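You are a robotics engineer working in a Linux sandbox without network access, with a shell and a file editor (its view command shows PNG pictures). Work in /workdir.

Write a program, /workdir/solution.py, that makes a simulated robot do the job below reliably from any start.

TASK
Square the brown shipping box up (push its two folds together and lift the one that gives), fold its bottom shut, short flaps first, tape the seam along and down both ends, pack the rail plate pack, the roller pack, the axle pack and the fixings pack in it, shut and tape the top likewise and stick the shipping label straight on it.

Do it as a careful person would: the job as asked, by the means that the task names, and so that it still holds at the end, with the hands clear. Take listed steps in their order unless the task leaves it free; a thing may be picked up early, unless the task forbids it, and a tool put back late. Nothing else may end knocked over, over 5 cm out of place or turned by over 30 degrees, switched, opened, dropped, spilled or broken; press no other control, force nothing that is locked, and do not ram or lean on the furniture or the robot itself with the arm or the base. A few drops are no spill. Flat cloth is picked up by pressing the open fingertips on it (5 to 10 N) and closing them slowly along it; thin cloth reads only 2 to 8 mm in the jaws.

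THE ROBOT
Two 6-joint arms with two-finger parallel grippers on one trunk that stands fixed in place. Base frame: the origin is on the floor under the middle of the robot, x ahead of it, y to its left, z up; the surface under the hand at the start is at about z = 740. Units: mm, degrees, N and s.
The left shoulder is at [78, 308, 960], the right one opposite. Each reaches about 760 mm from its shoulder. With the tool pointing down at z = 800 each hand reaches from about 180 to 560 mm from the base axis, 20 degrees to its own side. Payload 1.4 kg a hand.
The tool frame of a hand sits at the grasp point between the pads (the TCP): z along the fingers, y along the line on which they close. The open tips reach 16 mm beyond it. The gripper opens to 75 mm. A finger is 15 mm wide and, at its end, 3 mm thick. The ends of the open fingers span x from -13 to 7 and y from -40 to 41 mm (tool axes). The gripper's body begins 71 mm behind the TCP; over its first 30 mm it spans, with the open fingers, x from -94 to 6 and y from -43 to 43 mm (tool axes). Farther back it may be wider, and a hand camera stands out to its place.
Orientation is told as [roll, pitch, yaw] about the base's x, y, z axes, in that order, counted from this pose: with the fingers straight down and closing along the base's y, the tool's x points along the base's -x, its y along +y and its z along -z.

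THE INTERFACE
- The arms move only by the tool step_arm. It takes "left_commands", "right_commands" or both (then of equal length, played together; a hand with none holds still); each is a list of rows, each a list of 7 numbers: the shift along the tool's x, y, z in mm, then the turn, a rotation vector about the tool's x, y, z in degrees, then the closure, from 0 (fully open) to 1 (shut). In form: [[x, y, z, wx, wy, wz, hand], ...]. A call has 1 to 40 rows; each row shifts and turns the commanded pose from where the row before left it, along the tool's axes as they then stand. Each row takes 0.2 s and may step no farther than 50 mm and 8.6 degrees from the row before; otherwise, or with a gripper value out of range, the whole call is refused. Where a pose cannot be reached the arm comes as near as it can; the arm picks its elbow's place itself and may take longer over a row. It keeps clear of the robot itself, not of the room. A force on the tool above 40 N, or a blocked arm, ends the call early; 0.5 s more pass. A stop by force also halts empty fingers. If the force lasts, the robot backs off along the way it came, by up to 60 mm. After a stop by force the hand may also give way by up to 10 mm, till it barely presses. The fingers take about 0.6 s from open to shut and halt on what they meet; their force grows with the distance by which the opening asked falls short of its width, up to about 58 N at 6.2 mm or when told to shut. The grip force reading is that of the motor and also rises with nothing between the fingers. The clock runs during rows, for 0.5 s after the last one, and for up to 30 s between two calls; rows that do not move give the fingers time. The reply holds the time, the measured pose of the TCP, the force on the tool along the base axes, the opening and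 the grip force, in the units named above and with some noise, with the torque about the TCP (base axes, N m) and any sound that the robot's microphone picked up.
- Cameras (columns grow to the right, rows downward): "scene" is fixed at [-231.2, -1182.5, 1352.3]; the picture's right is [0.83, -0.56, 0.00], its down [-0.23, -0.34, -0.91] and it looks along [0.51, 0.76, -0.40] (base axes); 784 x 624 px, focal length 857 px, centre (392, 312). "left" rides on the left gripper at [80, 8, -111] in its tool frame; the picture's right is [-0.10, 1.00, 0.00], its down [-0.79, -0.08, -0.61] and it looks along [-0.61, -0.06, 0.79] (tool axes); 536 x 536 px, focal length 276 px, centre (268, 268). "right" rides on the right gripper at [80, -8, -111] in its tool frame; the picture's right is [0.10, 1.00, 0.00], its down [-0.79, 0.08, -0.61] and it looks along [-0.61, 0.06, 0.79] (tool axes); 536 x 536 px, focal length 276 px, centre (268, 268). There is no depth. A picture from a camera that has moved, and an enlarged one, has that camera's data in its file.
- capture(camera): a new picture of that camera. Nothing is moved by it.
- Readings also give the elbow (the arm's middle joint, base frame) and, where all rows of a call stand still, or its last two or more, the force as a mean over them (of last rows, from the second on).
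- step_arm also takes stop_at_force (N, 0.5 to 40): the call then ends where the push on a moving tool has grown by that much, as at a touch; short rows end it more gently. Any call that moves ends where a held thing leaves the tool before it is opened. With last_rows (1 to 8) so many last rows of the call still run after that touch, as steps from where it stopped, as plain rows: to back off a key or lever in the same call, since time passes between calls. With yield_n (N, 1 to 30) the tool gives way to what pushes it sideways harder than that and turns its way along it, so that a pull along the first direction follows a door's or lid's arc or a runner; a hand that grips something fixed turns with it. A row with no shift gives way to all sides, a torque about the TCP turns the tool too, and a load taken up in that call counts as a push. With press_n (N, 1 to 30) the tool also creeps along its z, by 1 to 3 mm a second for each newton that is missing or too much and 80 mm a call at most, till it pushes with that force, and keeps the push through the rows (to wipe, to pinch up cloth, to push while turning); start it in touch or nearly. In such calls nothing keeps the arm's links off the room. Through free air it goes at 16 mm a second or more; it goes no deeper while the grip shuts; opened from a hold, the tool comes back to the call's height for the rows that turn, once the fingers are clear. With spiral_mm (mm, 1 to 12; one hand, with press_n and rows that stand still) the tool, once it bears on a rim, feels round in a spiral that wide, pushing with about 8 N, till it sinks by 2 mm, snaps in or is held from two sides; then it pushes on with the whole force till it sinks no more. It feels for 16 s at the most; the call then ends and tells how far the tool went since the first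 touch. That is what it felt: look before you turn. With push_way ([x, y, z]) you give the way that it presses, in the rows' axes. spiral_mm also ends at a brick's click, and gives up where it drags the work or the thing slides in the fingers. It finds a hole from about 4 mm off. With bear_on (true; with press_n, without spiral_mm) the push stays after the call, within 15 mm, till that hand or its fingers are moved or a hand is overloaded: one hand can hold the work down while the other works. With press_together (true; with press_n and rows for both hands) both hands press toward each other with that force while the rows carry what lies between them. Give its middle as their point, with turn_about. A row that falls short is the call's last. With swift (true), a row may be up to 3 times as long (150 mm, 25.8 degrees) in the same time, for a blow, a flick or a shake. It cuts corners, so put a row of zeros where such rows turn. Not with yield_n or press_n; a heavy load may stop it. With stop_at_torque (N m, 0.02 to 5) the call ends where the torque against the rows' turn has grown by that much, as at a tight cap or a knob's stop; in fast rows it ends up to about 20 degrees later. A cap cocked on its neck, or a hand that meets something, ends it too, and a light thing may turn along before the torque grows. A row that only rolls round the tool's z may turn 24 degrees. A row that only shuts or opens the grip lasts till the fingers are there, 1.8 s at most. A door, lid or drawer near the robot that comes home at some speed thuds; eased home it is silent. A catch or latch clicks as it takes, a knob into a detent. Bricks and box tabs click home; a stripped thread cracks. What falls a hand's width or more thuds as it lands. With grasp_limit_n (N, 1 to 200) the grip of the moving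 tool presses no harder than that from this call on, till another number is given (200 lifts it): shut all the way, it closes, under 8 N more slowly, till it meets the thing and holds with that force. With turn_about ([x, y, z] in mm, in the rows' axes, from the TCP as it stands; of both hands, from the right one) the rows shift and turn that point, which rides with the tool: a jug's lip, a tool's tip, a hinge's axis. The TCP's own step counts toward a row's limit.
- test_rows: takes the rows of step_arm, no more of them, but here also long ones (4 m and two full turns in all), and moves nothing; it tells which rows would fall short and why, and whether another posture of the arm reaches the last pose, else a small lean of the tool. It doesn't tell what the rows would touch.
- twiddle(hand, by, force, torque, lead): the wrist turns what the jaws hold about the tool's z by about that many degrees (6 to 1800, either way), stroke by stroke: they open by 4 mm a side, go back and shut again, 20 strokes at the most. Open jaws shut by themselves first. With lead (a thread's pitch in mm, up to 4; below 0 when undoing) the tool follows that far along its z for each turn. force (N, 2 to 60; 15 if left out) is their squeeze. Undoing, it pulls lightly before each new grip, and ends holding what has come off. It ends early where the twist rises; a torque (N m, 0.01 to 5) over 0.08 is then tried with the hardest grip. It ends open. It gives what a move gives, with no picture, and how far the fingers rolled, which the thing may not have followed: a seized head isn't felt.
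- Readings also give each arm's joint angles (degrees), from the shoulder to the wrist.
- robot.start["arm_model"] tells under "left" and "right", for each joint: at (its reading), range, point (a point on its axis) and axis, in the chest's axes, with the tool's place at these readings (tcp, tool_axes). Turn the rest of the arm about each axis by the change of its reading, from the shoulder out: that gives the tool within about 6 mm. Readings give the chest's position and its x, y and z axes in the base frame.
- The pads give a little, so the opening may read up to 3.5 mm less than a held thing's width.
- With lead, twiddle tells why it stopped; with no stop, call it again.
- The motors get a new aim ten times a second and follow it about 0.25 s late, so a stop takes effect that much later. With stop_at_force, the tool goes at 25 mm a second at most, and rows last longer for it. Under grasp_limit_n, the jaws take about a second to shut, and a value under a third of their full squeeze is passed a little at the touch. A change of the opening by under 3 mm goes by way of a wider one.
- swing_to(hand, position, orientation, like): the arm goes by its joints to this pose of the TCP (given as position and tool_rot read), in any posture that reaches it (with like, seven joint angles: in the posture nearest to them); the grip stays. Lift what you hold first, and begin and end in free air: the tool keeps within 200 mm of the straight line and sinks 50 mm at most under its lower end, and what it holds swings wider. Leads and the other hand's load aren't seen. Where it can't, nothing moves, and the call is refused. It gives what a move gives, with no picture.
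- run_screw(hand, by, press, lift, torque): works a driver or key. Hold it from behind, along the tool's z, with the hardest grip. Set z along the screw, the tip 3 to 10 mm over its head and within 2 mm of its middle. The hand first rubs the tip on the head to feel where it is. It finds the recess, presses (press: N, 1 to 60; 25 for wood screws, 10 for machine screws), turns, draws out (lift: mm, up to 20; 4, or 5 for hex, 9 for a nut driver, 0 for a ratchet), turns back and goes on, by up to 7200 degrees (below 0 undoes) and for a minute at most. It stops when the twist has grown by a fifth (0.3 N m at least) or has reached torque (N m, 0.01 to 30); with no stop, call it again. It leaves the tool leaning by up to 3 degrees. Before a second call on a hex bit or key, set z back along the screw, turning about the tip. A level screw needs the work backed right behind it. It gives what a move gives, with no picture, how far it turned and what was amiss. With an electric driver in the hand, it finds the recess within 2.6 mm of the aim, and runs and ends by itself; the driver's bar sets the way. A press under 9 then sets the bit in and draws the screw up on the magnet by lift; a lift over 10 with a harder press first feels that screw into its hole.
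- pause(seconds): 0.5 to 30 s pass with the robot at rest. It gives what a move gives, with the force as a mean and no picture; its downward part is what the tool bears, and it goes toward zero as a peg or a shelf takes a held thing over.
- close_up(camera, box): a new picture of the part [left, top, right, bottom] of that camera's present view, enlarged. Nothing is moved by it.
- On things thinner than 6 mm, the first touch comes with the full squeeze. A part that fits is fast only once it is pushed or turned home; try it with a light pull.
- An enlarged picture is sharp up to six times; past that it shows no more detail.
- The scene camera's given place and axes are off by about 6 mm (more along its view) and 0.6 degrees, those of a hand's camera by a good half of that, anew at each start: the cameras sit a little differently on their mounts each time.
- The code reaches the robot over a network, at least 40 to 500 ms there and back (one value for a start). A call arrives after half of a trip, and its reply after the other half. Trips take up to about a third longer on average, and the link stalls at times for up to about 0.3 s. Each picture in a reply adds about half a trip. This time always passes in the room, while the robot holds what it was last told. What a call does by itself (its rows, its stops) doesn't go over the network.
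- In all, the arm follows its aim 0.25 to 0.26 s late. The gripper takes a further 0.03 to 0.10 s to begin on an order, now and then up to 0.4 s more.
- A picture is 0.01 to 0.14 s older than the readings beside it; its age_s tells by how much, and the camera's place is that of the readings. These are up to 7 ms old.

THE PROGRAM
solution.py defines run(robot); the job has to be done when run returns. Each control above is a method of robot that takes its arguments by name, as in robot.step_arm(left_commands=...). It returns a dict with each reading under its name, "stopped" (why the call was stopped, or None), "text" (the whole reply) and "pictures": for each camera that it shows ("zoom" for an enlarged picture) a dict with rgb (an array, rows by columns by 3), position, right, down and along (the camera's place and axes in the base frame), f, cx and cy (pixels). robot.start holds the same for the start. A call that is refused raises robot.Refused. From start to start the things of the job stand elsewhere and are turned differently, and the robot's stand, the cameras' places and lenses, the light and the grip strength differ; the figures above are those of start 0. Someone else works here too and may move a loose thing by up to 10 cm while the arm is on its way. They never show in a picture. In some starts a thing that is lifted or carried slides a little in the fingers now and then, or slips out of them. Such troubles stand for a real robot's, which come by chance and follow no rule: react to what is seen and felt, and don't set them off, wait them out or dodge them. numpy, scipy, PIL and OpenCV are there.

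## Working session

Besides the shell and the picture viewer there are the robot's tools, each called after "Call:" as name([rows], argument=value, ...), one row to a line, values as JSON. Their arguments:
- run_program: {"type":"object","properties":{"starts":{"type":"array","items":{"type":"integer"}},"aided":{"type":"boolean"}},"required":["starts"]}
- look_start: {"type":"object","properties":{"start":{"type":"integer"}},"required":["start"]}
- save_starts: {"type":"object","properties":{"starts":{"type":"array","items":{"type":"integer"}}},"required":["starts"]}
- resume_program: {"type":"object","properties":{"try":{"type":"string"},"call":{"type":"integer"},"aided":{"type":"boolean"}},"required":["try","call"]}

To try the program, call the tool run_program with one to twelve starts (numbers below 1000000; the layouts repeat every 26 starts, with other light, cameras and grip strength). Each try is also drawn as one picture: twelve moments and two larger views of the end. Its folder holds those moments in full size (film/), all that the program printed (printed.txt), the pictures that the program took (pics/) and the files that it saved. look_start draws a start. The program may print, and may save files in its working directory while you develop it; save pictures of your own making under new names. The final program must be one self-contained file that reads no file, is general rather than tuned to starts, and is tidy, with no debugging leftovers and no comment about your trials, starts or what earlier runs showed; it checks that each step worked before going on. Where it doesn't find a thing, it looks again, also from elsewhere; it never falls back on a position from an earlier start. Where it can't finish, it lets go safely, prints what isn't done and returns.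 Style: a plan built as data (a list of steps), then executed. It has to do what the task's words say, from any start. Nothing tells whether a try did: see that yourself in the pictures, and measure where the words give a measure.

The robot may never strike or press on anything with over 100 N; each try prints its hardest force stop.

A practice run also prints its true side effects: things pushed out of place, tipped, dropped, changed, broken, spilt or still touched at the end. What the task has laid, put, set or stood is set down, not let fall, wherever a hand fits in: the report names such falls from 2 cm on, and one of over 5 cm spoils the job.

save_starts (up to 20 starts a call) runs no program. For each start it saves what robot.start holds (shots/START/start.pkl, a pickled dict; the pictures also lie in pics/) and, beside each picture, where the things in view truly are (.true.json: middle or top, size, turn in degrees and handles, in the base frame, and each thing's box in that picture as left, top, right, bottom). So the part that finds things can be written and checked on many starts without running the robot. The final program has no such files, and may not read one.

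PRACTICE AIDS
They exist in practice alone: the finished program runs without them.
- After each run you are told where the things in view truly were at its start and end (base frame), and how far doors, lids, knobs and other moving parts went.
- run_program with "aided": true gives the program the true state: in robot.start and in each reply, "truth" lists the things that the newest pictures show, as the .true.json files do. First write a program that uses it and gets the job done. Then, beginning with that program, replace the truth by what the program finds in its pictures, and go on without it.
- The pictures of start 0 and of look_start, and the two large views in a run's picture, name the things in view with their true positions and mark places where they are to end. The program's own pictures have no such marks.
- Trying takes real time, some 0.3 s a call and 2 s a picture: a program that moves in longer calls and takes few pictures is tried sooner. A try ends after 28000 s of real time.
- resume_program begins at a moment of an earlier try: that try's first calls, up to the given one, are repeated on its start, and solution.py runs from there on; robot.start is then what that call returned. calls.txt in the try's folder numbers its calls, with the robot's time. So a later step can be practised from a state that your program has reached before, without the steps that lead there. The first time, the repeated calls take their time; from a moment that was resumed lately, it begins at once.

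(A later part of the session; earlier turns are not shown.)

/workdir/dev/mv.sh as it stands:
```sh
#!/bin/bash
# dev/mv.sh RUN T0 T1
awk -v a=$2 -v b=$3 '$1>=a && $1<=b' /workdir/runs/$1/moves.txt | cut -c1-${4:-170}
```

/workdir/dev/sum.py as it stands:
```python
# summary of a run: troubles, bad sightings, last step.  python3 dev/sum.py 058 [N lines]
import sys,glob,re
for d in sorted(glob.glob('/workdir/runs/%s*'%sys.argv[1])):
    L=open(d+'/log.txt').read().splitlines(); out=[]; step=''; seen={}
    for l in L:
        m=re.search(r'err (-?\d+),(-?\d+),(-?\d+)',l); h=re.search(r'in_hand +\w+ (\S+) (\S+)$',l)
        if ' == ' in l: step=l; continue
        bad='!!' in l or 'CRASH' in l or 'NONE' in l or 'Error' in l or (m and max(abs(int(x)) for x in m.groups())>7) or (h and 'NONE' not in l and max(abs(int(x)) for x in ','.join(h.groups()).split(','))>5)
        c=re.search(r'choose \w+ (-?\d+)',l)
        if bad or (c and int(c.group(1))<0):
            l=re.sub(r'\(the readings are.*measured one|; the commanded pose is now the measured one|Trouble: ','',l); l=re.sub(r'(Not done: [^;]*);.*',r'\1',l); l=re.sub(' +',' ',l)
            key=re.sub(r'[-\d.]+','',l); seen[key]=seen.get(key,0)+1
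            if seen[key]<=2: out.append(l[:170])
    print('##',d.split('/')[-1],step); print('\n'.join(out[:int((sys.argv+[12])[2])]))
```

```bash
cd /workdir && cat src/k_square.py src/l_carry.py src/m_flaps.py
```

```text
# ---------------------------------------------------------------- squaring the box up

TIP_CORNERS = np.array([(x, y, 0) for x in (-7, 7) for y in (-3, 3)], float)
WEDGE = vec(-45, 0, -23)  # the hollow of the fingers' sloping edge
UPRIGHT, OVERBENT = 97, 135


def touching(point, normal, axes):
    """The pose in which the shut fingertips touch a surface at a point."""
    return tip_at(point + normal * np.max(TIP_CORNERS @ axes.T @ -normal), axes)


def rising_fold(angle):
    """Where the right fold is, in the flat box's frame, when the short walls stand at an angle."""
    return vec(HALF_LENGTH + 2 * HALF_WIDTH * cos(angle) + CARD * sin(angle), 0, CARD + (2 * HALF_WIDTH + 2) * sin(angle))


def backing_pose(flat, angle, away, up, lean_y, roll):
    """The left fingertips stand on the table behind the left fold, and lean back as the wall rises."""
    axes = pointing(ramp(angle, (25, 70), (30, 45)), lean_y, roll)
    return flat @ touching(vec(FLAT_ENDS[0] - 5 - away, 0, up), EZ, axes)


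def lifting_pose(flat, angle, hook, away, up, lean_x, lean_y, late_x, late_y):
    """The right fingers carry the fold on their flat side (hook 0), roll round (1) and take it in their hollow (2).

    Also tells with which of their points they touch it."""
    rolled, depth = min(hook, 1), ramp(angle, (20, 60), (CARD, 24))
    axes = pointing(lean_x + rolled * (late_x - lean_x), lean_y + rolled * (late_y - lean_y), 90 * rolled)
    beside = vec(-1 - 28 * sin(90 * rolled), (2 + 0.3 * depth) * cos(90 * rolled), TIP[2] - depth)
    contact = beside + (hook - rolled) * (WEDGE - beside)
    return flat @ tip_at(rising_fold(angle) + (away, 0, up + (1 - rolled) * 7 * abs(sin(lean_y))), axes, contact), contact


def plan_squaring(job, start):
    """How the hands are to lean, how far from the middle of the folds they take hold,
    and where the box must be shoved so that it clears the other things when it leans over."""
    left, right = job.rig.arms
    blocks, flat, things = job.scene.blocks("box"), job.scene.box.base, job.scene.blocks("box", "table")
    for shove in range(0, 121, 15):
        shoved = flat @ pose(shove * EX)
        if all(clearances(speckle(panel), things).min() > 10 for angle in (UPRIGHT, 115, OVERBENT) for panel in tube(shoved, angle).blocks()[:3]):
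            break
    for aside in (0, -16, -32):
        backs, lifts = ([((frame @ pose(aside * EY), angle, *stage, 0), blocks + tube(frame, angle).blocks()) for frame, angle, *stage in stages] for stages in (
            [(flat, UPRIGHT, 0), (flat, start, 15), (shoved, UPRIGHT, 0)],
            [(flat, start, 0, 14), (flat, 55, 0, 0), (flat, UPRIGHT, 0, 0), (flat, UPRIGHT, 2, 0), (shoved, OVERBENT, 2, 0), (shoved, 85, 2, 15)]))
        backing, left_room = best_posture(left, lambda *lean: [(backing_pose(*stage, *lean), near) for stage, near in backs], [(-10, 10, 35), (-8, 0, 8)])
        lifting, right_room = best_posture(right, lambda *lean: [(right.unwound(lifting_pose(*stage, *lean)[0]), near) for stage, near in lifts],
                                           [(-4, 0, 4), (-10, 12, 35), (-22, 0, 15), (-15, 0, 15)])
        yield min(left_room, right_room), backing, lifting, pose(aside * EY), shove
        if min(left_room, right_room) > 6:
            return


def square_box(job):
    """Pushes the two folds together, lifts the right one, and holds the walls past square until their creases have set."""
    rig, scene = job.rig, job.scene
    left, right = rig.arms
    clear_work_place(job)
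    flat, start = scene.box.base, min(88 - scene.box.skew, 85)
    room, back_lean, lift_lean, aside, shove = max(plan_squaring(job, start), key=lambda plan: plan[0])
    if room < -8:
        raise Trouble("there is no room to square the box up")

    def backing(angle, away=0, up=0):
        return backing_pose(flat @ aside, angle, away, up, *back_lean)

    def lifting(angle, hook=0, push=0, down=0, away=0, up=0):
        tool, contact = lifting_pose(flat @ aside, angle, hook, away - ramp(push, (10, 20), (0, 20)), up, *lift_lean)
        return right.pressing(right.unwound(tool), -push * flat[:3, 0] - down * EZ, contact)

    def squeeze(*stages):
        rig.move({left: [left.pressing(backing(angle), 0.8 * push * flat[:3, 0] - ramp(push, (3, 12), (3, 8)) * EZ)
                         for angle, _, push, _ in stages], right: [lifting(*stage) for stage in stages]}, speed=80, spin=40, rest=1)

    def sweep(angles):
        squeeze(*[(angle, 0, ramp(angle, (8, 15, 30, 50, 70), (20, 16, 10, 6.5, 4.5)), 0) for angle in angles if angle > start])

    def raise_to(angles):
        sweep(angles)
        got, wanted = (norm(apply(inverse(flat), tips)[::2] - (FLAT_ENDS[0], 0)) for tips in (rig.tip(right), apply(lifting(angles[-1]), TIP)))
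        if got > wanted + 7:
            sweep(range(angles[-1], 5, -5))
        if not -30 < got - wanted <= 7:
            raise Trouble("the fold has not risen as it should")

    rig.travel(left, backing(start, 15 + start / 3, 50), scene.blocks(), 0)
    rig.travel(right, lifting(start, away=14, up=60), scene.blocks(), 0)
    flat = expect_box(job).base
    scene.doubts = [tube(flat, angle) for angle in (0, 20, 45, 70, 90)]
    rig.move({left: [backing(start, 12, 4), backing(start, 0, 2)], right: [lifting(start, away=14), lifting(start, away=6, up=-1)]}, speed=60)
    if start < 8:
        squeeze((0, 0, 0, 1), (0, 0, 12, 1.5), (8, 0, 16, 0), (8, 0, 20, 0))
        rig.wait(2)
    if start < 45:
        raise_to(range(10, 51, 5))
    raise_to((*range(55, 95, 5), UPRIGHT))
    squeeze(*[(UPRIGHT, hook, 4, 0) for hook in (0.25, 0.5, 0.75, 1)])
    right.opening = 55
    squeeze((UPRIGHT, 1, 4, 0), (UPRIGHT, 2, 4, 2))
    if shove:
        rig.move({left: left.pressing(backing(UPRIGHT, 2, 10), 4 * flat[:3, 0])})
        flat = flat @ pose(shove * EX)
        rig.move({left: left.pressing(backing(UPRIGHT, 2, 10), 5 * flat[:3, 0]), right: lifting(UPRIGHT, 2, 4, 2)}, speed=60)
    scene.box = tube(flat, 88)
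    rig.move({right: [lifting(UPRIGHT + 5, 2, 4.5, 3), lifting(UPRIGHT + 5, 2, 4, 6)]}, rest=1)
    rig.move({left: [backing(UPRIGHT, 2, 5), backing(UPRIGHT, 34, 55)], right: [rig.aim[right], lifting(110, 2, 3.5, 6.5)]})
    rig.travel(left, lookout(left), scene.blocks("box") + tube(flat, 112).blocks())
    rig.move({right: [lifting(angle, 2, ramp(angle, (110, OVERBENT), (3.5, 1.5)), 6.5) for angle in range(110, OVERBENT + 1, 5)]}, speed=60, rest=1)
    rig.wait(20)
    rig.move({right: [lifting(angle, 2) for angle in range(OVERBENT, 84, -5)] + [lifting(80, 2, away=15), lifting(80, 2, away=30, up=50)]}, speed=80, rest=1)
    if abs(see_box(job).skew) > 8:
        raise Trouble("the box does not stay square")


# ---------------------------------------------------------------- carrying and turning the box
# The box hangs between the shut left fingertips, a pivot, and the open right ones, which turn it.

CLAMP_FORCE, CLAMP_POINT, TUMBLE_HEIGHTS = 8.0, vec(6, 0, 16), vec(190, 215, 240)


def pivot_pose(axle, away, lean_x, lean_y, roll):
    return axle @ touching(-(END_WALL + away) * EX, -EX, pointing(lean_x, lean_y, roll))


def fork_pose(axle, away, cone, sweep):
    across = vec(0, cos(sweep), -sin(sweep))
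    along, side = across * sin(cone) - EX * cos(cone), -across * cos(cone) - EX * sin(cone)
    return axle @ tip_at((END_WALL + away) * EX, np.column_stack([side, np.cross(along, side), along]), CLAMP_POINT)


def carry_stages(scene, box, goal, tumble):
    """The stages of a move of the box, as frames on its axle with its turn, and the room that the box has on its way."""
    toward_top = 26 * EY * (box.turns > 1)  # the hands have more room so, when the box stands on its bottom
    first, last = (state.frame @ pose(state.height * EZ + turn(EX, -90 * state.turns) @ toward_top) for state in (box, box.moved(goal, tumble)))
    hull, things = moved_balls(inverse(first) @ box.middle, box.hull()), scene.blocks("box", "table")
    for lifted in TABLE + TUMBLE_HEIGHTS - norm(toward_top) if tumble else first[2, 3] + vec(22 if box.turns < 3 else 4, 100):
        high = [shifted(axle, (lifted - axle[2, 3]) * EZ) for axle in (first, last)]
        stages = [(first, 0.0), *((blend(*high, share), 90 * share * tumble) for share in np.linspace(0, 1, 7)), (last, 90.0 * tumble)]
        rooms = [min(clearances(moved_balls(axle @ pose(rot=turn(EX, lag - turned)), hull), things).min() for lag in (0, 7.5)[:1 + (0 < i < 8) * tumble])
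                 for i, (axle, turned) in enumerate(stages)]
        if min(rooms) > min(10, rooms[0] - 3, rooms[-1] - 3) or box.turns == 3:
            break
    return stages, min(rooms[-1], min(rooms[1:]) + max(0, 15 - rooms[0]))


def plan_carry(job, box, goal, tumble):
    """The stages of a move of the box, the hands' poses for them, and the room left."""
    left, right = job.rig.arms
    after, blocks = box.moved(goal, tumble), job.scene.blocks("box")
    stages, box_room = carry_stages(job.scene, box, goal, tumble)
    checks = [(stages[i], away, blocks + state.blocks()) for i, state in ((0, box), (-1, after)) for away in (0, 40)]
    checks += [(stages[i], 0, blocks) for i in (1, 4, 7)]

    def fork_cases(cone, sweep):
        for (axle, turned), away, near in checks:
            tool = fork_pose(axle, away, cone, sweep + turned)
            yield tool, near
            if near is blocks:
                yield right.pressing(tool, -CLAMP_FORCE * axle[:3, 0]), []

    pivot, left_room = best_posture(left, lambda *lean: [(pivot_pose(axle, away, *lean), near) for (axle, _), away, near in checks],
                                    [(38, 50, 62), (-25, 15, 45), (-50, 0, 50)], tries=40)
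    sweeps = (65, 80, 110) if box.turns == 3 else (-15, 60 - 40 * tumble, 110)
    (cone, sweep), right_room = best_posture(right, fork_cases, [(22, 32, 42 if tumble else 82), sweeps], 75, tries=40)

    def hands(stage, away=0.0, force=0.0):
        axle, turned = stage
        return {left: left.pressing(pivot_pose(axle, away, *pivot), force * axle[:3, 0]),
                right: right.pressing(fork_pose(axle, away, cone, sweep + turned), -force * axle[:3, 0], CLAMP_POINT)}

    return stages, hands, min(left_room, right_room, box_room)


def together(moments):
    """Turns a list of poses by arm into lists of poses by arm."""
    return {arm: [moment[arm] for moment in moments] for arm in moments[0]}


def carry_box(job, goal, tumble=False):
    rig, scene, box = job.rig, job.scene, job.scene.box
    stages, hands, room = plan_carry(job, box, goal, tumble)
    if room < -6:
        raise Trouble("there is no room to move the box")
    for arm, tool in hands(stages[0], 40).items():
        rig.travel(arm, tool, scene.blocks(), 75 * (arm is rig.right))
    box, scene.box_home = expect_box(job), goal
    stages = carry_stages(scene, box, goal, tumble)[0]
    rig.move(together([hands(stages[0]), hands(stages[0], 0, CLAMP_FORCE)]), speed=60, rest=1)
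    scene.doubts = [box, box.moved(goal, tumble)]
    rig.move(together([hands(stage, 0, CLAMP_FORCE) for stage in stages[1:-1]]), speed=90, spin=22)
    axle, turned = stages[-1]
    rig.move(hands((shifted(axle, -2 * EZ), turned), 0, CLAMP_FORCE), speed=60, rest=1)
    rig.move(together([hands(stages[-1]), hands(stages[-1], 40)]), speed=60, rest=1)
    scene.box, scene.doubts = box.moved(goal, tumble), [box.moved(goal)] * tumble
    if see_box(job).turns != box.turns + tumble or strayed(goal, scene.box.frame, 35, 12):
        raise Trouble("the box has not arrived")


def box_places(scene, usual, shifts, skews):
    """Places for the box round a usual one, the best first; it may overhang the table's edge a little."""
    places = [(max(usual[0], scene.front_edge + 85) + dx, usual[1] + dy, usual[2] + skew) for dx, dy, skew in itertools.product(range(-60, 31, 15), shifts, skews)]
    places = [place for place in places if place[0] >= scene.front_edge + 40]
    places.sort(key=lambda place: norm((vec(*place) - usual) * (1, 1, 4)) + 2 * max(0, scene.front_edge + 85 - place[0]))
    return [flat_pose(x, y, TABLE, yaw) for x, y, yaw in places]


def first_with_room(places, *measures):
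    """The first place that has ample room by all measures, the cheapest of which comes first, or else the one with most."""
    best, most, ample = None, -8.0, 14.0
    for place in places:
        room = 99.0
        for measure in measures:
            if room > most + 2:
                room, ample = min(room, measure(place)), ample - (measure is measures[-1])
        if room > most + 2:
            best, most = place, room
        if most > ample:
            break
    if best is None:
        raise Trouble("there is no place with room for this")
    return best


def turn_box(job, turns):
    """Rolls the box away from the robot, a quarter turn at a time, to where the hands can reach into it."""
    scene = job.scene
    while scene.box.turns < turns:
        box, places = scene.box, box_places(scene, (365, -20, -92), range(-140, 61, 20), (0, -8, 8))
        goal = first_with_room(places, lambda place: 490 - norm(place[:2, 3] - ARM_BASE["left"][:2]) if box.turns == 2 else 99,
                               lambda place: carry_stages(scene, box.moved(place), place, True)[1],
                               lambda place: plan_carry(job, box.moved(place), place, True)[2])
        if plan_carry(job, box, goal, True)[2] < 4:
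            start = first_with_room(places, lambda place: carry_stages(scene, box, place, False)[1],
                                    lambda place: plan_carry(job, box.moved(place), goal, True)[2])
            if strayed(box.frame, start, 12, 5):
                carry_box(job, start)
        carry_box(job, goal, True)


# ---------------------------------------------------------------- folding the flaps

FINGER_EDGES = [(vec(x, 3 * side, 16), vec(slope_x, slope_y * side, -1))
                for x, slope_x, slope_y in ((7, 0, 0.32), (-8, -0.6, 0.2)) for side in (1, -1)]
# Two leans and a roll, as a long flap begins to fold and as it ends; with other rolls its edge would catch in the fingers' hollow.
LONG_POSTURES = {"far": [(15, 39, 55), (-15, -4, 25), (-70, -42, -15), (20, 34, 50), (0, 11, 30), (-35, -12, 15)],
                 "near": [(-10, 10, 35), (10, 28, 45), (-115, -75, -48), (15, 25, 45), (20, 35, 45), (-10, 20, 50)]}


def divider(box, at=0.0, above=0.0):
    """An imagined wall across the top of the box that keeps two hands apart."""
    return block(box.frame, (at - 3, -200, box.top + above), (at + 3, 200, box.top + 200))


def on_flap(rig, box, arm, name):
    """How far a flap is folded, to judge by the fingertips on it, and how far they are from its crease."""
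    out, _, up = apply(inverse(box.flap(name, 0)), rig.tip(arm))
    return heading((up, -out)) + heading((math.hypot(out, up), 7)), math.hypot(out, up)


def spread_long_flaps(job):
    """Bends both long flaps outward, against each other, so that the short ones can pass between them."""
    rig, box = job.rig, job.scene.box

    def inside(arm, out, up, force, *lean):
        tool = box.frame @ tip_at((18 * arm.outward, -out * arm.outward, box.top + up), pointing(*arm.outward * vec(*lean)))
        return arm.pressing(tool, -force * arm.outward * box.frame[:3, 1])

    blocks, leans = job.scene.blocks("box") + box.blocks(far=-15, near=-15) + [divider(box)], {}
    for arm in rig.arms:
        leans[arm] = choose(arm, lambda *lean: [(inside(arm, *stage, 0, *lean), blocks) for stage in ((52, 105), (52, 62), (100, 58))], [(-50, -35, -20), (-20, 0, 10), (60, 88, 110)])
        rig.travel(arm, inside(arm, 52, 105, 0, *leans[arm]), job.scene.blocks(), 0)
    for stages in ([(52, 62, 0), (82, 62, 0), (100, 58, 3.5)], [(70, 62, 0), (60, 110, 0)]):
        rig.move({arm: [inside(arm, *stage, *leans[arm]) for stage in stages] for arm in rig.arms}, speed=60, rest=6)


def short_flap_pose(box, arm, angle, away, early, late, lean_y, roll, aside):
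    flap = box.flap(arm.side, angle)
    axes = box.frame[:3, :3] @ pointing(-arm.outward * ramp(angle, (0, 120), (early, late)), lean_y, roll * arm.outward)
    return touching(apply(flap, (CARD + away, aside, ramp(angle, (0, 60, 140), (58, 62, 70)))), flap[:3, 0], axes)


def fold_short_flaps(job):
    """Bends both short flaps deep into the box, against each other, so that they come to rest level."""
    rig, box = job.rig, job.scene.box
    blocks, postures = job.scene.blocks("box") + [divider(box)], {}
    for arm in rig.arms:
        checks = [(angle, away, blocks + box.blocks(**{arm.side: angle})) for angle, away in ((140, 0), (90, 0), (0, 0), (0, 35))]
        postures[arm] = choose(arm, lambda *posture: [(short_flap_pose(box, arm, angle, away, *posture), near) for angle, away, near in checks],
                               [(30, 40, 55), (18, 26, 36), (-8, 5, 20), (45, 85, 100), (-25, 0, 25)])
        rig.travel(arm, short_flap_pose(box, arm, 0, 35, *postures[arm]), job.scene.blocks(), 0)
    box = expect_box(job)

    def bend(stages):
        rig.move({arm: [arm.pressing(short_flap_pose(box, arm, angle, away, *postures[arm]), -force * box.flap(arm.side, angle)[:3, 0])
                        for angle, away, force in stages] for arm in rig.arms}, rest=1)

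    def reached():
        return min(on_flap(rig, box, arm, arm.side)[0] for arm in rig.arms)

    bend([(angle, 0, angle * 0.06) for angle in range(0, 41, 10)])
    if reached() < 15:
        bend([(0, 0, 0), (0, 35, 0)])
        spread_long_flaps(job)
        raise Trouble("a short flap is held back")
    bend([(angle, 0, ramp(angle, (90, 110), (2.4, 3.5))) for angle in range(50, 141, 10)])
    bend([(140, 0, 6)])
    rig.wait(12)
    deepest = reached()
    bend([(120, 0, 0), (100, 0, 0), (80, 0, 0), (60, 0, 0), (40, 40, 0)])
    box.upper.update(left=SHORT_REST, right=SHORT_REST)
    box.skew = 0.0
    see_box(job)
    if deepest < 120:
        raise Trouble("a short flap has not gone down far enough")


def long_flap_pose(box, arm, name, angle, away, depth, along, *posture):
    """The pose in which the side of the fingers bears on a long flap's edge, and the way in which they push it."""
    early, late = np.reshape(posture, (2, 3))
    lean_x, lean_y, roll = early + ramp(angle, (15, 90), (0, 1)) * (late - early * (1, 1, 0))
    axes = box.frame[:3, :3] @ pointing(-arm.outward * lean_x, lean_y, roll)
    wall, flap = box.flap(name, 0)[:3, :3], box.flap(name, angle)
    slope = max(angle, *(heading((wall.T @ axes @ way)[::-2] * (1, -1)) for _, way in FINGER_EDGES))
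    normal = wall @ vec(cos(slope), 0, sin(slope))
    corner = min((corner for corner, _ in FINGER_EDGES), key=lambda corner: normal @ axes @ corner)
    edge = apply(flap, (CARD, 0, FLAP)) + along * box.frame[:3, 0]
    return tip_at(edge + wall @ vec(sin(slope), 0, -cos(slope)) * depth + away * normal, axes, corner), -normal


def plan_long_flap(job, arm, name, along, *others):
    box, blocks = job.scene.box, job.scene.blocks("box")
    checks = [(angle, away, depth, blocks + box.blocks(**{name: angle}) + [divider(box, -60 * arm.outward, 90)] * (angle > 80))
              for angle, away, depth in ((0, 0, 20), (90, 0, 20), (0, 25, 20), (15, 0, 36), (50, 0, 20))]

    def cases(*posture):
        for angle, away, depth, near in checks:
            tool, push = long_flap_pose(box, arm, name, angle, away, depth, along, *posture)
            too_steep = max(0.0, -push[2] - sin(32)) if angle == 0 else 0.0
            yield shifted(tool, -EZ * (200 * too_steep + 20 * (too_steep > 0))), near, *others

    posture = choose(arm, cases, LONG_POSTURES[name], tries=200)
    return lambda angle, away=0, depth=20: long_flap_pose(job.scene.box, arm, name, angle, away, depth, along, *posture)


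def push_long_flap(job, arm, name, way, brace):
    """Folds a long flap with no more force than it takes; brace gives the other hand's pose for the force to be met.

    Tells how far from the flap's edge the fingertips end up."""
    rig, box = job.rig, job.scene.box
    other, force, angle = rig.other(arm), 3.5, ramp(box.upper[name], (10, 50), (0, 40))
    depth = 20 + angle / 6
    rig.move({arm: [way(angle, 15, depth)[0], way(angle, 0, depth)[0]], other: brace(np.zeros(3))}, speed=70, rest=1)
    frame, anchor = box.frame, apply(brace(np.zeros(3)), TIP) if name == "far" else rig.tip(other)
    for _ in range(20):
        push = way(min(angle + 6, 90))[1] * force
        rig.move({arm: arm.pressing(way(min(angle + ramp(force, (7, 10), (12, 5)), 92), 0, depth)[0], push), other: brace(-level(push))}, speed=70, rest=1)
        box.frame = shifted(frame, frame[:3, 1] * (frame[:3, 1] @ (rig.tip(other) - anchor)))
        before, (angle, radius) = angle, on_flap(rig, box, arm, name)
        force = min(16.0 if angle - before < 22 else 4.5, max(2.5, force + ramp(angle - before, (2, 10, 14, 22), (1.8, 0, 0, -1.8))))
        depth = max(12.0, depth - max(0.0, 56 - radius) / 2)
        if not 36 < radius < FLAP or angle > 105:
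            break
        if angle > 86:
            box.upper[name] = 90.0
            return FLAP - radius
    rig.move({arm: [rig.at(arm), shifted(rig.at(arm), (TABLE + box.top + FLAP + 10 - rig.tip(arm)[2]) * EZ)], other: brace(np.zeros(3))})
    raise Trouble("the %s flap does not fold" % name)


def fold_long_flaps(job):
    """The left hand folds the far flap while the right backs the box, then holds it down while the right folds the near one."""
    rig, scene, box = job.rig, job.scene, job.scene.box
    left, right = rig.arms
    blocks = scene.blocks()
    far = plan_long_flap(job, left, "far", -20)
    swept = np.vstack([left.shape(far(angle)[0], 0)[0] for angle in (0, 50, 90)])
    wall = box.flap("near", 0)

    def backing(away, *lean):
        return touching(apply(wall, (CARD + away, -20, -14)), wall[:3, 0], box.frame[:3, :3] @ pointing(*lean))

    lean = choose(right, lambda *lean: [(backing(away, *lean), blocks, swept) for away in (0, 30)], [(-50, -15, 10), (40, 52, 65), (-90, 0, 90)])
    box.upper["far"] = 90.0
    near = plan_long_flap(job, right, "near", 15, left.shape(far(90)[0], 0)[0])
    box.upper["far"] = 0.0
    rig.travel(right, backing(30, *lean), blocks, 0)
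    rig.travel(left, far(0, 25)[0], blocks, 0)
    box = expect_box(job)
    for last in (False, True):
        depth = push_long_flap(job, left, "far", far, lambda force: right.pressing(backing(0, *lean), force))
        if depth > 18 or last:  # nearer to the seam the fingers would be in the other flap's way
            break
        rig.move({left: [far(angle, away, depth)[0] for angle, away in ((80, 0), (65, 0), (50, 0), (40, 15))]})
    down = far(90, 0, depth)[0]
    rig.move({left: left.pressing(down, -18 * EZ), right: backing(25, *lean)})
    rig.travel(right, near(0, 24)[0], scene.blocks())
    holds = {left: (far, depth), right: (near, push_long_flap(job, right, "near", near, lambda force: left.pressing(down, 1.2 * force - 18 * EZ)))}
    rig.move({arm: arm.pressing(way(90, 0, depth)[0], -600 / (FLAP - depth) * EZ) for arm, (way, depth) in holds.items()})
    rig.wait(15)
    rig.move({arm: [way(angle, away, depth)[0] for angle, away in ((70, 0), (50, 0), (45, 30))] for arm, (way, depth) in holds.items()}, rest=2)
    box.upper.update(far=LONG_REST, near=LONG_REST)
    scene.doubts = [box.folded(SHORT_REST, LONG_REST, 0)]
    box = see_box(job)
    if min(box.upper["far"], box.upper["near"]) < 40:
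        raise Trouble("a long flap springs back too far")
```

```bash
cd /workdir && python3 dev/sum.py 066 14 | cut -c1-220; cat dev/lib3.py
```

```text
## 066_start17 281 == turn_gun_over (645)
145 gun 3 NONE q0.10/14.8 []
145 gun 3 736,-615,22 err 21,-17,-23 q0.33/2.5
155 gun 1 NONE q0.45/3.9 []
155 !! the tape gun is not to be seen @back>take_gun>slide_gun>grip_handle>expect_gun>see_gun>seek
165 gun 3 734,-609,23 err 20,-14,-22 q0.33/2.5
178 !! the tape gun is not to be seen @back>take_gun>slide_gun>grip_handle>expect_gun>see_gun>seek
281 CRASH Traceback (most recent call last):
TypeError: turn_gun_over() missing 1 required positional argument: 'lane'
## 066_start2 212 == turn_gun_over (496)
136 gun 2 NONE q0.00/3.0 []
157 gun 1 502,-777,-60 err 20,-11,4 q0.72/6.5
161 !! the tape gun is no longer where it was @back>take_gun>slide_gun>grip_handle>expect_gun
212 CRASH Traceback (most recent call last):
TypeError: turn_gun_over() missing 1 required positional argument: 'lane'
## 066_start59 368 == see_pack fixings (747)
198 !! stopped in row 13 (right hand): the arm was blocked @square_box>squeeze>move
230 !! text left hand out of reach, approached as far as the arm can: row 2 (row 2: the arm would meet the robot's body; short by 11.0 mm and 2.0 degrees)
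230 !! a pose was out of reach @square_box>squeeze>move
262 !! text left hand out of reach, approached as far as the arm can: row 2 (row 2: the arm would meet the robot's body; short by 8.0 mm and 1.0 degrees)
262 !! a pose was out of reach @square_box>squeeze>move
368 !! Not done: square the box up
## 066_start60 556 == look_again (999)
295 box 2 T0 412,-244,-82 s-4 0,0,0,0 err 8,4,-1 q0.95/3.7 W94 b0/0/0/0 t0/0/0/?
311 box 2 NONE q0.00/30.0 []
311 box 3 NONE q0.06/17.7 []
386 !! the box is not to be seen @turn_box>carry_box>see_box>seek
474 !! the box is not to be seen @look_again>see_box>seek
556 !! the box is not to be seen @look_again>see_box>seek
638 !! Not done: stand the box bottom up
## 066_start61 1336 == hands_clear (2311)
112 !! the rail plate pack is no longer where it was @clear_work_place>set_pack_aside>take_pack
245 !! the fold has not risen as it should @square_box>raise_to
553 in_hand gun -4,0,-2 0,26,0
553 !! the tape gun has turned in the fingers @tape_seam>roll_tape_on>check_gun_in_hand
851 box 1 NONE q0.18/13.0 []
1029 box 2 T3 368,-147,-56 s0 90,90,0,0 err -9,2,3 q0.88/2.3 W87 b89/89/90/90 t91/83/0/?
1344 !! The box is packed, taped and labelled. 
## 066_start62 1375 == hands_clear (2321)
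79 pack 15 fixi 344,294,-4 err 2,3,8 q0.44/5.6
136 pack 2 roll 365,418,21 err 9,-2,-1 q1.00/1.6
170 pack 2 axle 410,349,-172 err 8,-3,-1 q0.98/1.6
274 box 2 T1 359,-33,-89 s-2 0,0,0,0 err 1,-11,-1 q0.14/5.0 W85 b0/0/0/? t0/0/0/?
695 pack 2 roll 365,418,21 err 9,-2,-1 q1.00/1.5
735 pack 2 axle 500,343,8 err 8,-3,-1 q1.00/2.4
735 !! the axle pack is no longer where it was @put_in_box>take_pack
744 pack 3 NONE q0.11/15.0 ['fixings']
744 pack 3 NONE q0.11/15.0 ['fixings']
778 pack 9 fixi 342,253,-9 err -1,-38,3 q0.57/8.5
847 !! the fixings pack is no longer where it was @put_in_box>take_pack
903 !! the fixings pack is no longer where it was @put_in_box>take_pack
1382 !! The box is packed, taped and labelled. 
## 066_start63 848 == carry_box [[   0.5    0.8    0.   449. ]
110 !! the roller pack is no longer where it was @clear_work_place>set_pack_aside>take_pack
412 !! a long flap springs back too far @fold_long_flaps
491 !! the near flap does not fold @fold_long_flaps>push_long_flap
570 !! the near flap does not fold @fold_long_flaps>push_long_flap
609 box 2 NONE q0.19/4.2 []
609 box 3 NONE q0.20/4.1 []
659 !! stopped in row 2 (left hand): the arm was blocked (hand on something outside) @fold_long_flaps>push_long_flap>move
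840 !! a long flap springs back too far @fold_long_flaps
876 !! Not done: fold the bottom's long flaps
## 066_start65 982 == hands_clear (1934)
645 !! stopped in row 4 (left hand): the held thing left the tool @put_in_box>take_pack>move
871 !! text right hand out of reach, approached as far as the arm can: row 10 (row 10: the arm would meet the other arm; short by 12.0 mm and 2.0 degrees)
871 !! a pose was out of reach @tape_seam>roll_tape_on>move
872 !! text left hand out of reach, approached as far as the arm can: row 1 (row 1: the arm would meet the other arm; short by 18.0 mm and 3.0 degrees)
872 !! a pose was out of reach @let_go>move
988 !! The box is packed, taped and labelled. 
## 066_start66 1027 == hands_clear (1919)
236 box 2 NONE q0.26/3.2 []
236 box 3 T1 395,-45,-92 s-2 0,0,0,0 err 4,-24,-6 q0.19/3.0 W82 b0/0/0/0 t0/0/0/0
253 !! the box is no longer where it was @fold_short_flaps>expect_box
262 box 3 T1 396,-30,-86 s2 0,0,0,0 err 5,-10,0 q0.37/1.9 W82 b0/0/0/0 t0/0/0/0
568 box 1 T2 382,-9,-91 s-2 0,0,0,0 err -12,10,1 q0.83/7.7 W87 b91/90/90/90 t0/0/?/0
1033 !! The box is packed, taped and labelled. 
## 066_start68 999 == see_gun (1748)
422 !! stopped in row 21 (right hand): the held thing left the tool @tape_seam>roll_tape_on>travel>move
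839 !! stopped in row 6 (left hand): the held thing left the tool @put_in_box>travel>move
848 pack 3 NONE q0.32/2.7 ['fixings']
848 pack 3 NONE q0.47/3.4 ['fixings']
915 !! the fixings pack is not to be seen @see_pack>seek
928 lies fixi NONE q0.00/15.0
928 !! the fixings pack is not in the box @centre_in_box
942 lies fixi NONE q0.00/15.0
942 !! the fixings pack is not in the box @centre_in_box
999 !! Not done: see that the fixings pack lies right
## 066_start71 370 == see_pack fixings (790)
169 !! the fold has not risen as it should @square_box>raise_to
208 !! the fold has not risen as it should @square_box>raise_to
370 !! Not done: square the box up
## 066_start74 1096 == hands_clear (1946)
139 !! the roller pack is no longer where it was @clear_work_place>set_pack_aside>take_pack
282 box 2 T1 359,-28,-88 s0 0,0,0,0 err 1,-8,-1 q0.22/29.1 W84 b0/0/0/0 t0/0/?/?
1105 !! The box is packed, taped and labelled. 


# ---- dev harness
import pickle, time, builtins, sys, traceback
np.set_printoptions(precision=1, suppress=True, linewidth=170)
JOB=[None]; TRUE={}; GAUGE=[np.eye(4)]; T0=time.time(); NPIC=[0]
def now(): return JOB[0].rig.reply['time'] if JOB[0] else 0
def log(*a,f='log.txt'):
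    for name in {f,'moves.txt'}:
        with open(name,'a') as h: builtins.print('%.0f'%now(),*a,file=h)
def print(*a):
    tb=sys.exc_info()[2]; log('!!',*a,'@'+'>'.join(x.name for x in traceback.extract_tb(tb)[1:] if x.name[0]!='_') if tb else '')
I=lambda v: ','.join('%d' % round(x) for x in v)
def things(t):
    if isinstance(t, dict): t = t.get('things', t)
    return {x['name'].replace('brown shipping box ', ''): x for x in t or []}
def note_truth(r):
    for k,v in things(r.get('truth')).items(): TRUE[k]=dict(v,at=now())
def fresh(k): return k in TRUE and TRUE[k]['at']>=now()-.01
def true_state():
    t=TRUE; g=lambda k: '%d'%t[k]['now'] if fresh(k) and 'now' in t[k] else '?'
    w=g('left wall') if g('left wall')!='?' else g('right wall')
    fl=lambda e: '/'.join(g('%s %s flap'%(k,e)) for k in ('left','right','back','front'))
    return 'W%s b%s t%s'%(w,fl('bottom'),fl('top')) if t else ''
def true_middle():
    t=TRUE
    for a,b in (('left wall','right wall'),('brown shipping box','back wall')):
        if fresh(a) and fresh(b):
            yaw=heading(np.subtract(t['right wall']['centre'],t['left wall']['centre'])) if a=='left wall' else t['brown shipping box']['yaw']
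            return flat_pose(*np.add(t[a]['centre'],t[b]['centre'])/2,wrap(yaw+80,180)-80)
def true_roll():
    for s in SIDES:
        if fresh(s+' wall') and fresh(s+' top flap') and TRUE[s+' top flap']['now']<20:
            d=np.subtract(TRUE[s+' top flap']['centre'],TRUE[s+' wall']['centre']); return ['r%d'%(round(heading((-np.sign(d[0])*-norm(d[:2]),-d[2]))/2)*2%360)]
    return []
def true_frame(k): return flat_pose(*TRUE[k]['centre'],TRUE[k]['yaw']) if fresh(k) else None
def err(mine,true,per=360):
    if true is None or mine is None: return ''
    d=place_of(GAUGE[0]@mine)-place_of(true); return 'err %s'%I([d[0],d[1],wrap(d[2],per)])
def plain(o):
    if isinstance(o,np.ndarray): return ('np',o.tolist())
    if isinstance(o,(Box,Scene,Load)): return (type(o).__name__,plain(o.__dict__))
    if isinstance(o,Picture): return ('Picture',plain(dict(index=o.index,cast=o.cast,camera=o.camera,balls=o.balls.round(1),side=camera_name(o.arm),errors=o.arm.errors if o.arm else 0)))
    if isinstance(o,dict): return {k:plain(v) for k,v in o.items()}
    if isinstance(o,(list,tuple)): return [plain(v) for v in o]
    return o.item() if isinstance(o,np.generic) else o
def unplain(o):
    if isinstance(o,tuple):
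        if o[0]=='np': return np.array(o[1]) if o[1]!=[] else np.zeros((0,4))
        if o[0]=='Picture': return load_picture(unplain(o[1]))
        x=object.__new__(globals()[o[0]]); x.__dict__.update(unplain(o[1])); return x
    if isinstance(o,dict): return {k:unplain(v) for k,v in o.items()}
    return [unplain(v) for v in o] if isinstance(o,list) else o
def record(f,*item):
    with open(f,'ab') as h: pickle.dump((now(),*plain(item)),h)
def save_state(job):
    g=job.rig; record('state.pkl',[[g.command[A],g.aim[A],g.squeeze[A],A.opening,A.load,A.errors] for A in g.arms],job.scene,job.eyes.casts,job.eyes.errors,GAUGE[0])
def restore(robot,st):
    if not all(k in (robot.start.get('pictures') or {}) for k in ('scene','left','right')): robot.start['pictures']={k:robot.capture(camera=k)['pictures'][k] for k in ('scene','left','right')}; NPIC[0]=3
    job=Job(robot); g=job.rig; arms,job.scene,job.eyes.casts,job.eyes.errors,GAUGE[0]=unplain(list(st[1:]))
    for k,v in Scene().__dict__.items(): job.scene.__dict__.setdefault(k,v)
    for A,(c,a,s,o,l,e) in zip(g.arms,arms): g.command[A],g.aim[A],g.squeeze[A],A.opening,A.load=c,a,s,o,l; A.set_errors(e)
    return job
def hook(owner,name):
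    def deco(f):
        old=getattr(owner,name) if owner else globals()[name]
        def _w(*a,**k): return f(old,*a,**k)
        setattr(owner,name,_w) if owner else globals().__setitem__(name,_w)
    return deco
@hook(Job,'__init__')
def _h(old,job,robot): old(job,robot); JOB[0]=job; note_truth(robot.start)
@hook(Job,'manages')
def _h(old,job,action,*a):
    log('==',action.__name__,*[x for x in a if not isinstance(x,list)],'(%d)'%(time.time()-T0))
    try: return old(job,action,*a)
    except Exception: log('CRASH',traceback.format_exc()[-900:]); raise
@hook(Picture,'balance')
def _h(old,p,cast): old(p,cast); p.cast=np.array(cast)
@hook(Eyes,'shoot')
def _h(old,eyes,*a):
    robot=eyes.rig.robot
    class Spy:
        def __getattr__(s,k):
            def call(**kw): r=getattr(robot,k)(**kw); note_truth(r); return r
            return call
    eyes.rig.robot=Spy()
    try: p=old(eyes,*a)
    finally: eyes.rig.robot=robot
    p.index=NPIC[0]; NPIC[0]+=1; return p
@hook(Rig,'move')
def _h(old,g,paths,*a,**k):
    f=sys._getframe(2); tag=f.f_code.co_name[:9]
    try: old(g,paths,*a,**k)
    finally:
        note_truth(g.reply); job=JOB[0]; save_state(job); s=job.scene; F=s.box.frame if s.box is not None else np.eye(4)
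        if tag in('square_bo','squeeze'): F=s.box.base
        snd=[l for l in g.reply['text'].splitlines() if 'heard' in l.lower()]; m=true_middle()
        full=true_state().split()+true_roll()+([I([*(inverse(GAUGE[0])@m)[:3,3],place_of(m)[2]])] if m is not None else []); st=' '.join(w for w in full if w not in getattr(log,'st',())); log.st=full
        log(tag,*['%s %s F%s'%(A.side[0].upper(),I(apply(inverse(F),g.tip(A) if A.load.name!='gun' else (g.at(A)@inverse(A.load.grip))[:3,3])),I(F[:3,:3].T@g.force(A))) for A in paths],'| '+st if st else '',*snd,f='moves.txt')
        if 'out of reach' in g.reply['text']: log('!! text',[l for l in g.reply['text'].splitlines() if 'out of reach' in l][0][:250])
        if any(w in ' '.join(snd) for w in ('thud','crack')): log('!! sound',tag,*snd)
LAST=[None]
@hook(None,'fit')
def _h(old,*a,**k): LAST[0]=r=old(*a,**k); return r
Q=lambda: 'q%.2f/%.1f'%(LAST[0][1],max(LAST[0][2][:3]))
@hook(None,'calibrate')
def _h(old,eyes,pictures,*a):
    record('vision.pkl','calibrate',pictures); F=old(eyes,pictures,*a); T=true_frame('brown shipping box')
    if F is not None and T is not None: GAUGE[0]=pose(level(apply(T,85*EX)-apply(F,85*EX)))
    log('calibrated',Q(),I(GAUGE[0][:2,3]),*[I(a.errors[3:7]) for a in eyes.rig.arms]); return F
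def finder(name,say):
    @hook(None,name)
    def _h(old,*a):
        record('vision.pkl',name,*a); r=old(*a); log(' ',name[5:] if 'find' in name else name,len(a[0]) if isinstance(a[0],list) else '',*(['NONE',Q(),[x for x in a if isinstance(x,str)]] if r is None else say(r,*a))); return r
finder('find_pack',lambda r,p,name,*a:(name[:4],I(place_of(r)),err(r,true_frame(name+' pack'),180),Q()))
finder('find_gun',lambda r,*a:(I(place_of(r)),err(r@pose((-139,52,0)),true_frame('red tape gun')),Q()))
finder('find_feeder',lambda r,*a:(I(place_of(r)),err(r@pose(rot=turn(EZ,-90)),true_frame('shipping label')),Q()))
finder('find_box',lambda r,*a:('T%d'%r.turns,I(place_of(r.frame)),'s%d'%r.skew,I(r.upper.values()),err(r.frame,true_middle()),Q(),true_state()))
finder('find_in_hand',lambda r,p,name,s,grip:(name[:4],I(r[:3,3]-grip[:3,3]),I(to_rotvec(grip[:3,:3].T@r[:3,:3]))))
finder('taped',lambda r,*a:(r,))
@hook(None,'fit_on_table')
def _h(old,pics,colour,solids,guesses,*a,**k):
    r=old(pics,colour,solids,guesses,*a,**k); who=sys._getframe(2).f_code.co_name
    if who in('centre_in_box','<lambda>'):
        record('vision.pkl','fit_on_table',pics,colour,solids,guesses,*a); log('  lies',colour[:4],'NONE' if r is None else I(place_of(inverse(guesses[0])@r)),Q())
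    return r
@hook(None,'find_board')
def _h(old,table,flat): r=old(table,flat); log('  board',I(place_of(r)),'edges',I(find_table_edges(table))); return r
@hook(None,'choose')
def _h(old,arm,*a,**k):
    p,r=best_posture(arm,*a,**k); log('  choose',arm.side,round(r),I(p),f='log.txt' if r<5 else 'moves.txt')
    if r<-8: raise Trouble("the %s arm has no room for this" % arm.side)
    return p
@hook(None,'plan_pinning')
def _h(old,job,box,tries):
    r=old(job,box,tries)
    if tries>100: log('  pin',round(r[1]),I(r[0]))
    return r
def steps(job,first,last=99):
    for text,*step in PLAN[first:last]:
        if not job.gets_through(*step): log('!! FAILED',text); return False
    log('DONE'); return True
def explain(g,arm,goal,blocks):
    out=[]; o=g.other(arm).shape(g.at(g.other(arm)))[0]
    for e in (g.aim[arm],goal):
        b,sp=arm.shape(e); c=clearances(b,blocks); k=int(c.argmin()); B=min(blocks,key=lambda x:clearances(b[k:k+1],[x])[0])
        out.append('[q%s spare%d ball%d:%d vs %s other%d]'%(I(arm.joints(e)-arm.errors[:6]),sp,k,c[k],I(B[1]),between(b,o)))
    return ' '.join(out)
@hook(Rig,'travel')
def _h(old,g,arm,goal,blocks,*a):
    try: old(g,arm,goal,blocks,*a)
    except Trouble as t:
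        if 'free way' in str(t): log('!! why',explain(g,arm,goal,blocks))
        raise
```

```bash
cd /workdir && dev/mv.sh 066_start59 170 270 170; echo; dev/mv.sh 066_start71 145 215 170; ls runs/066_start59 runs/066_start59/film
```

```text
173 travel L -569,328,59 F0,-4,-2 | b?/0/0/0 t?/0/0/?
173   in_hand  fixi 1,0,-1 0,-1,0
174 release_p L -569,329,18 F0,1,-1 
175 settle L -571,329,16 F1,0,-1 
176 release_p L -572,328,6 F0,-1,0 
177 release_p L -572,328,6 F-1,-1,0 
179 jaws L -572,328,6 F0,-1,0 
180 set_pack_ L -573,328,54 F-1,-2,-1 
180   pack 2 fixi 506,350,-173 err 0,0,1 q1.00/1.6
180 == square_box (408)
188 travel L -230,-29,52 F4,2,-1 | b0/?/0/0 t0/?/0/0 400,-301,747,-70
190 travel R 222,-28,66 F-1,0,1 | b0/0/0/0 t0/0/?/?
190   box 3 T0 399,-301,-69 s88 0,0,0,0 err 0,0,0 q0.92/1.2 W2 b0/0/0/0 t0/0/?/?
194 square_bo L -127,-30,8 F-2,0,1 R 303,-29,3 F1,1,1 | t0/?/?/?
198 squeeze L -127,-26,3 F-1,0,1 R 298,-20,36 F1,0,0 | 402,-297,747,-69
198 !! Trouble: stopped in row 13 (right hand): the arm was blocked; the commanded pose is now the measured one @square_box>squeeze>move
198 == let_go (438)
199 let_go L -212,-26,3 F-1,0,1 R 203,-24,33 F0,0,1 
203 travel L -537,158,340 F0,0,1 | b?/0/0/0 t?/0/0/?
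206 travel R 118,-108,359 F0,-1,-1 
207 == look_again (450)
207   box 3 T0 406,-293,-69 s88 0,0,0,0 err 3,3,0 q0.09/3.6 W2 b0/0/0/0 t?/0/0/?
207 == see_gun (455)
207   gun 3 566,-590,33 err 1,3,0 q0.99/2.3
207 == see_pack rail plate (457)
207   pack 3 rail 383,353,-171 err 1,2,0 q0.25/4.5
207 == see_pack roller (458)
207   pack 3 roll 438,211,-3 err 3,1,0 q0.29/2.6
207 == see_pack axle (463)
207   pack 3 axle 396,280,175 err 2,1,-1 q0.17/6.2
207 == see_pack fixings (465)
207   pack 3 fixi 508,353,-173 err 2,2,1 q0.35/4.8
207 == square_box (467)
222 travel L -225,-28,55 F0,1,0 | b0/?/0/0 t0/?/0/0
225 travel R 222,-30,65 F-1,0,0 | b0/0/0/? t0/0/?/?
225   box 3 T0 401,-297,-69 s88 0,0,0,0 err -1,0,0 q0.92/1.2 W2 b0/0/0/? t0/0/?/?
228 square_bo L -127,-31,6 F-3,0,1 R 303,-29,2 F3,1,1 | b0/0/0/0 t0/?/?/?
230 squeeze L -129,-31,3 F-1,0,4 R 300,-30,2 F2,0,2 
230 !! text left hand out of reach, approached as far as the arm can: row 2 (row 2: the arm would meet the robot's body; short by 11.0 mm and 2.0 degrees)
230 !! Trouble: a pose was out of reach @square_box>squeeze>move
230 == let_go (499)
231 let_go L -209,-30,8 F0,0,-1 R 216,-30,2 F1,1,0 
234 travel L -536,167,337 F0,0,-1 | b?/0/0/0 t?/0/0/?
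238 travel R 112,-112,358 F0,0,-1 | b0/0/0/0
239 == look_again (510)
239   box 3 T0 405,-294,-69 s88 0,0,0,0 err 3,3,0 q0.07/5.8 W2 b0/0/0/0 t?/0/0/?
239 == see_gun (515)
239   gun 3 566,-590,33 err 1,3,0 q0.98/2.3
239 == see_pack rail plate (517)
239   pack 3 rail 383,351,-172 err 1,0,-1 q0.29/4.5
239 == see_pack roller (520)
239   pack 3 roll 437,209,-3 err 2,-1,0 q0.26/3.2
239 == see_pack axle (521)
239   pack 3 axle 395,278,175 err 1,0,-1 q0.24/4.1
239 == see_pack fixings (523)
239   pack 3 fixi 508,351,7 err 2,0,1 q0.34/4.1
239 == square_box (524)
254 travel L -226,-30,56 F-1,0,1 | b0/?/0/0 t0/?/0/0
257 travel R 223,-28,66 F0,0,0 | b0/0/0/? t0/0/?/?
257   box 3 T0 402,-297,-69 s88 0,0,0,0 err -1,1,0 q0.93/1.2 W2 b0/0/0/? t0/0/?/?
261 square_bo L -127,-31,6 F-1,0,0 R 302,-31,2 F1,1,1 | b0/0/0/0 t0/?/?/?
262 squeeze L -129,-30,3 F-4,-1,2 R 299,-31,2 F0,-1,1 
262 !! text left hand out of reach, approached as far as the arm can: row 2 (row 2: the arm would meet the robot's body; short by 8.0 mm and 1.0 degrees)
262 !! Trouble: a pose was out of reach @square_box>squeeze>move
262 == let_go (556)
263 let_go L -212,-30,4 F0,0,-1 R 215,-32,2 F0,0,0 
266 travel L -532,165,339 F1,0,1 | b?/0/0/0 t?/0/0/?
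270 travel R 111,-112,357 F1,0,0 | b0/0/0/0

145 jaws L -641,55,6 F0,-1,0 
146 set_pack_ L -640,55,52 F1,-7,-1 
146   pack 2 fixi 548,391,-169 err 4,0,0 q1.00/1.6
146 == square_box (341)
152 travel L -229,0,56 F-1,1,0 | b0/?/0/0 t0/?/0/0 494,-249,747,-90
155 travel R 225,-2,60 F0,0,0 | b0/0/0/? t0/0/0/?
155   box 3 T0 494,-249,-90 s88 0,0,0,0 err 0,0,0 q0.98/1.3 W2 b0/0/0/? t0/0/0/?
158 square_bo L -127,1,7 F-4,-7,2 R 302,-1,1 F1,0,1 | t0/0/?/?
161 squeeze L -124,-2,2 F-17,-1,8 R 273,0,22 F16,0,-1 | 495,-240,758,-90
166 squeeze L -129,-1,2 F-4,-1,5 R 257,9,123 F9,1,2 | b0/0/0/0 499,-229,808,-89
169 squeeze L -125,-2,2 F-15,1,7 R 272,8,39 F14,0,1 | b0/0/0/? 499,-239,766,-89
169 !! Trouble: the fold has not risen as it should @square_box>raise_to
169 == let_go (383)
171 let_go L -214,0,3 F-1,3,1 R 190,8,40 F0,0,-1 | 499,-243,747,-88
174 travel L -504,-132,347 F1,0,1 | b?/0/0/0 t?/0/0/0
177 travel R 175,-158,343 F-1,0,0 | t?/0/0/?
177 == look_again (393)
177   box 3 T0 501,-244,-89 s87 0,0,0,0 err 1,0,-1 q0.10/5.4 W2 b?/0/0/0 t?/0/0/?
177 == see_gun (397)
177   gun 3 664,-616,10 err 0,0,0 q0.98/2.5
177 == see_pack rail plate (399)
177   pack 3 rail 422,381,12 err 3,3,0 q0.29/4.9
177 == see_pack roller (404)
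177   pack 3 roll 587,221,-29 err 4,2,1 q0.28/3.8
177 == see_pack axle (409)
177   pack 3 axle 431,259,17 err 4,1,-1 q0.28/3.8
177 == see_pack fixings (411)
177   pack 3 fixi 548,394,-169 err 4,2,0 q0.39/4.9
177 == square_box (413)
190 travel L -228,1,56 F0,-1,-1 | b0/?/0/0 t0/?/0/0
193 travel R 224,0,65 F1,1,0 | b0/0/0/? t0/0/?/?
193   box 3 T0 499,-243,-88 s88 0,0,0,0 err 0,0,0 q0.95/1.3 W2 b0/0/0/? t0/0/?/?
196 square_bo L -129,1,7 F-3,-6,2 R 300,0,1 F1,0,0 
200 squeeze L -125,-1,3 F-16,-1,7 R 273,-1,25 F16,0,0 | 500,-233,759,-89
205 squeeze L -129,0,2 F-7,1,5 R 256,9,123 F10,5,3 | b0/0/0/0 504,-222,808,-87
208 squeeze L -126,-1,2 F-17,-2,8 R 271,7,39 F15,1,2 | b0/0/0/? 504,-232,766,-87
208 !! Trouble: the fold has not risen as it should @square_box>raise_to
208 == let_go (462)
210 let_go L -215,1,3 F-1,0,2 R 192,6,39 F1,-2,-1 | 504,-234,747,-87
213 travel L -506,-123,346 F0,1,1 | b?/0/0/0 t?/0/0/0 505,-234,747,-87
215 travel R 181,-169,345 F-1,1,0 | b?/0/0/? t?/?/?/?
215 == look_again (473)
215   box 3 T0 506,-235,-87 s87 0,0,0,0 err 1,0,0 q0.07/11.0 W2 b?/0/0/? t?/?/?/?
215 == see_gun (478)
215   gun 3 664,-616,10 err 0,1,0 q0.97/2.5
215 == see_pack rail plate (481)
215   pack 3 rail 421,381,12 err 3,3,0 q0.29/4.9
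215 == see_pack roller (484)
215   pack 3 roll 587,221,151 err 4,2,1 q0.29/3.8
215 == see_pack axle (488)
215   pack 3 axle 431,259,17 err 4,1,-1 q0.27/4.1
215 == see_pack fixings (490)
215   pack 3 fixi 547,394,-169 err 4,2,0 q0.37/4.8
215 == square_box (491)
runs/066_start59:
calls.txt
film
film.png
log.txt
moves.txt
pics
printed.txt
solution.py
state.pkl
vision.pkl

runs/066_start59/film:
00_0s.png
01_14s.png
02_42s.png
03_63s.png
04_109s.png
05_131s.png
06_173s.png
07_207s.png
08_254s.png
09_286s.png
10_336s.png
11_369s.png
```

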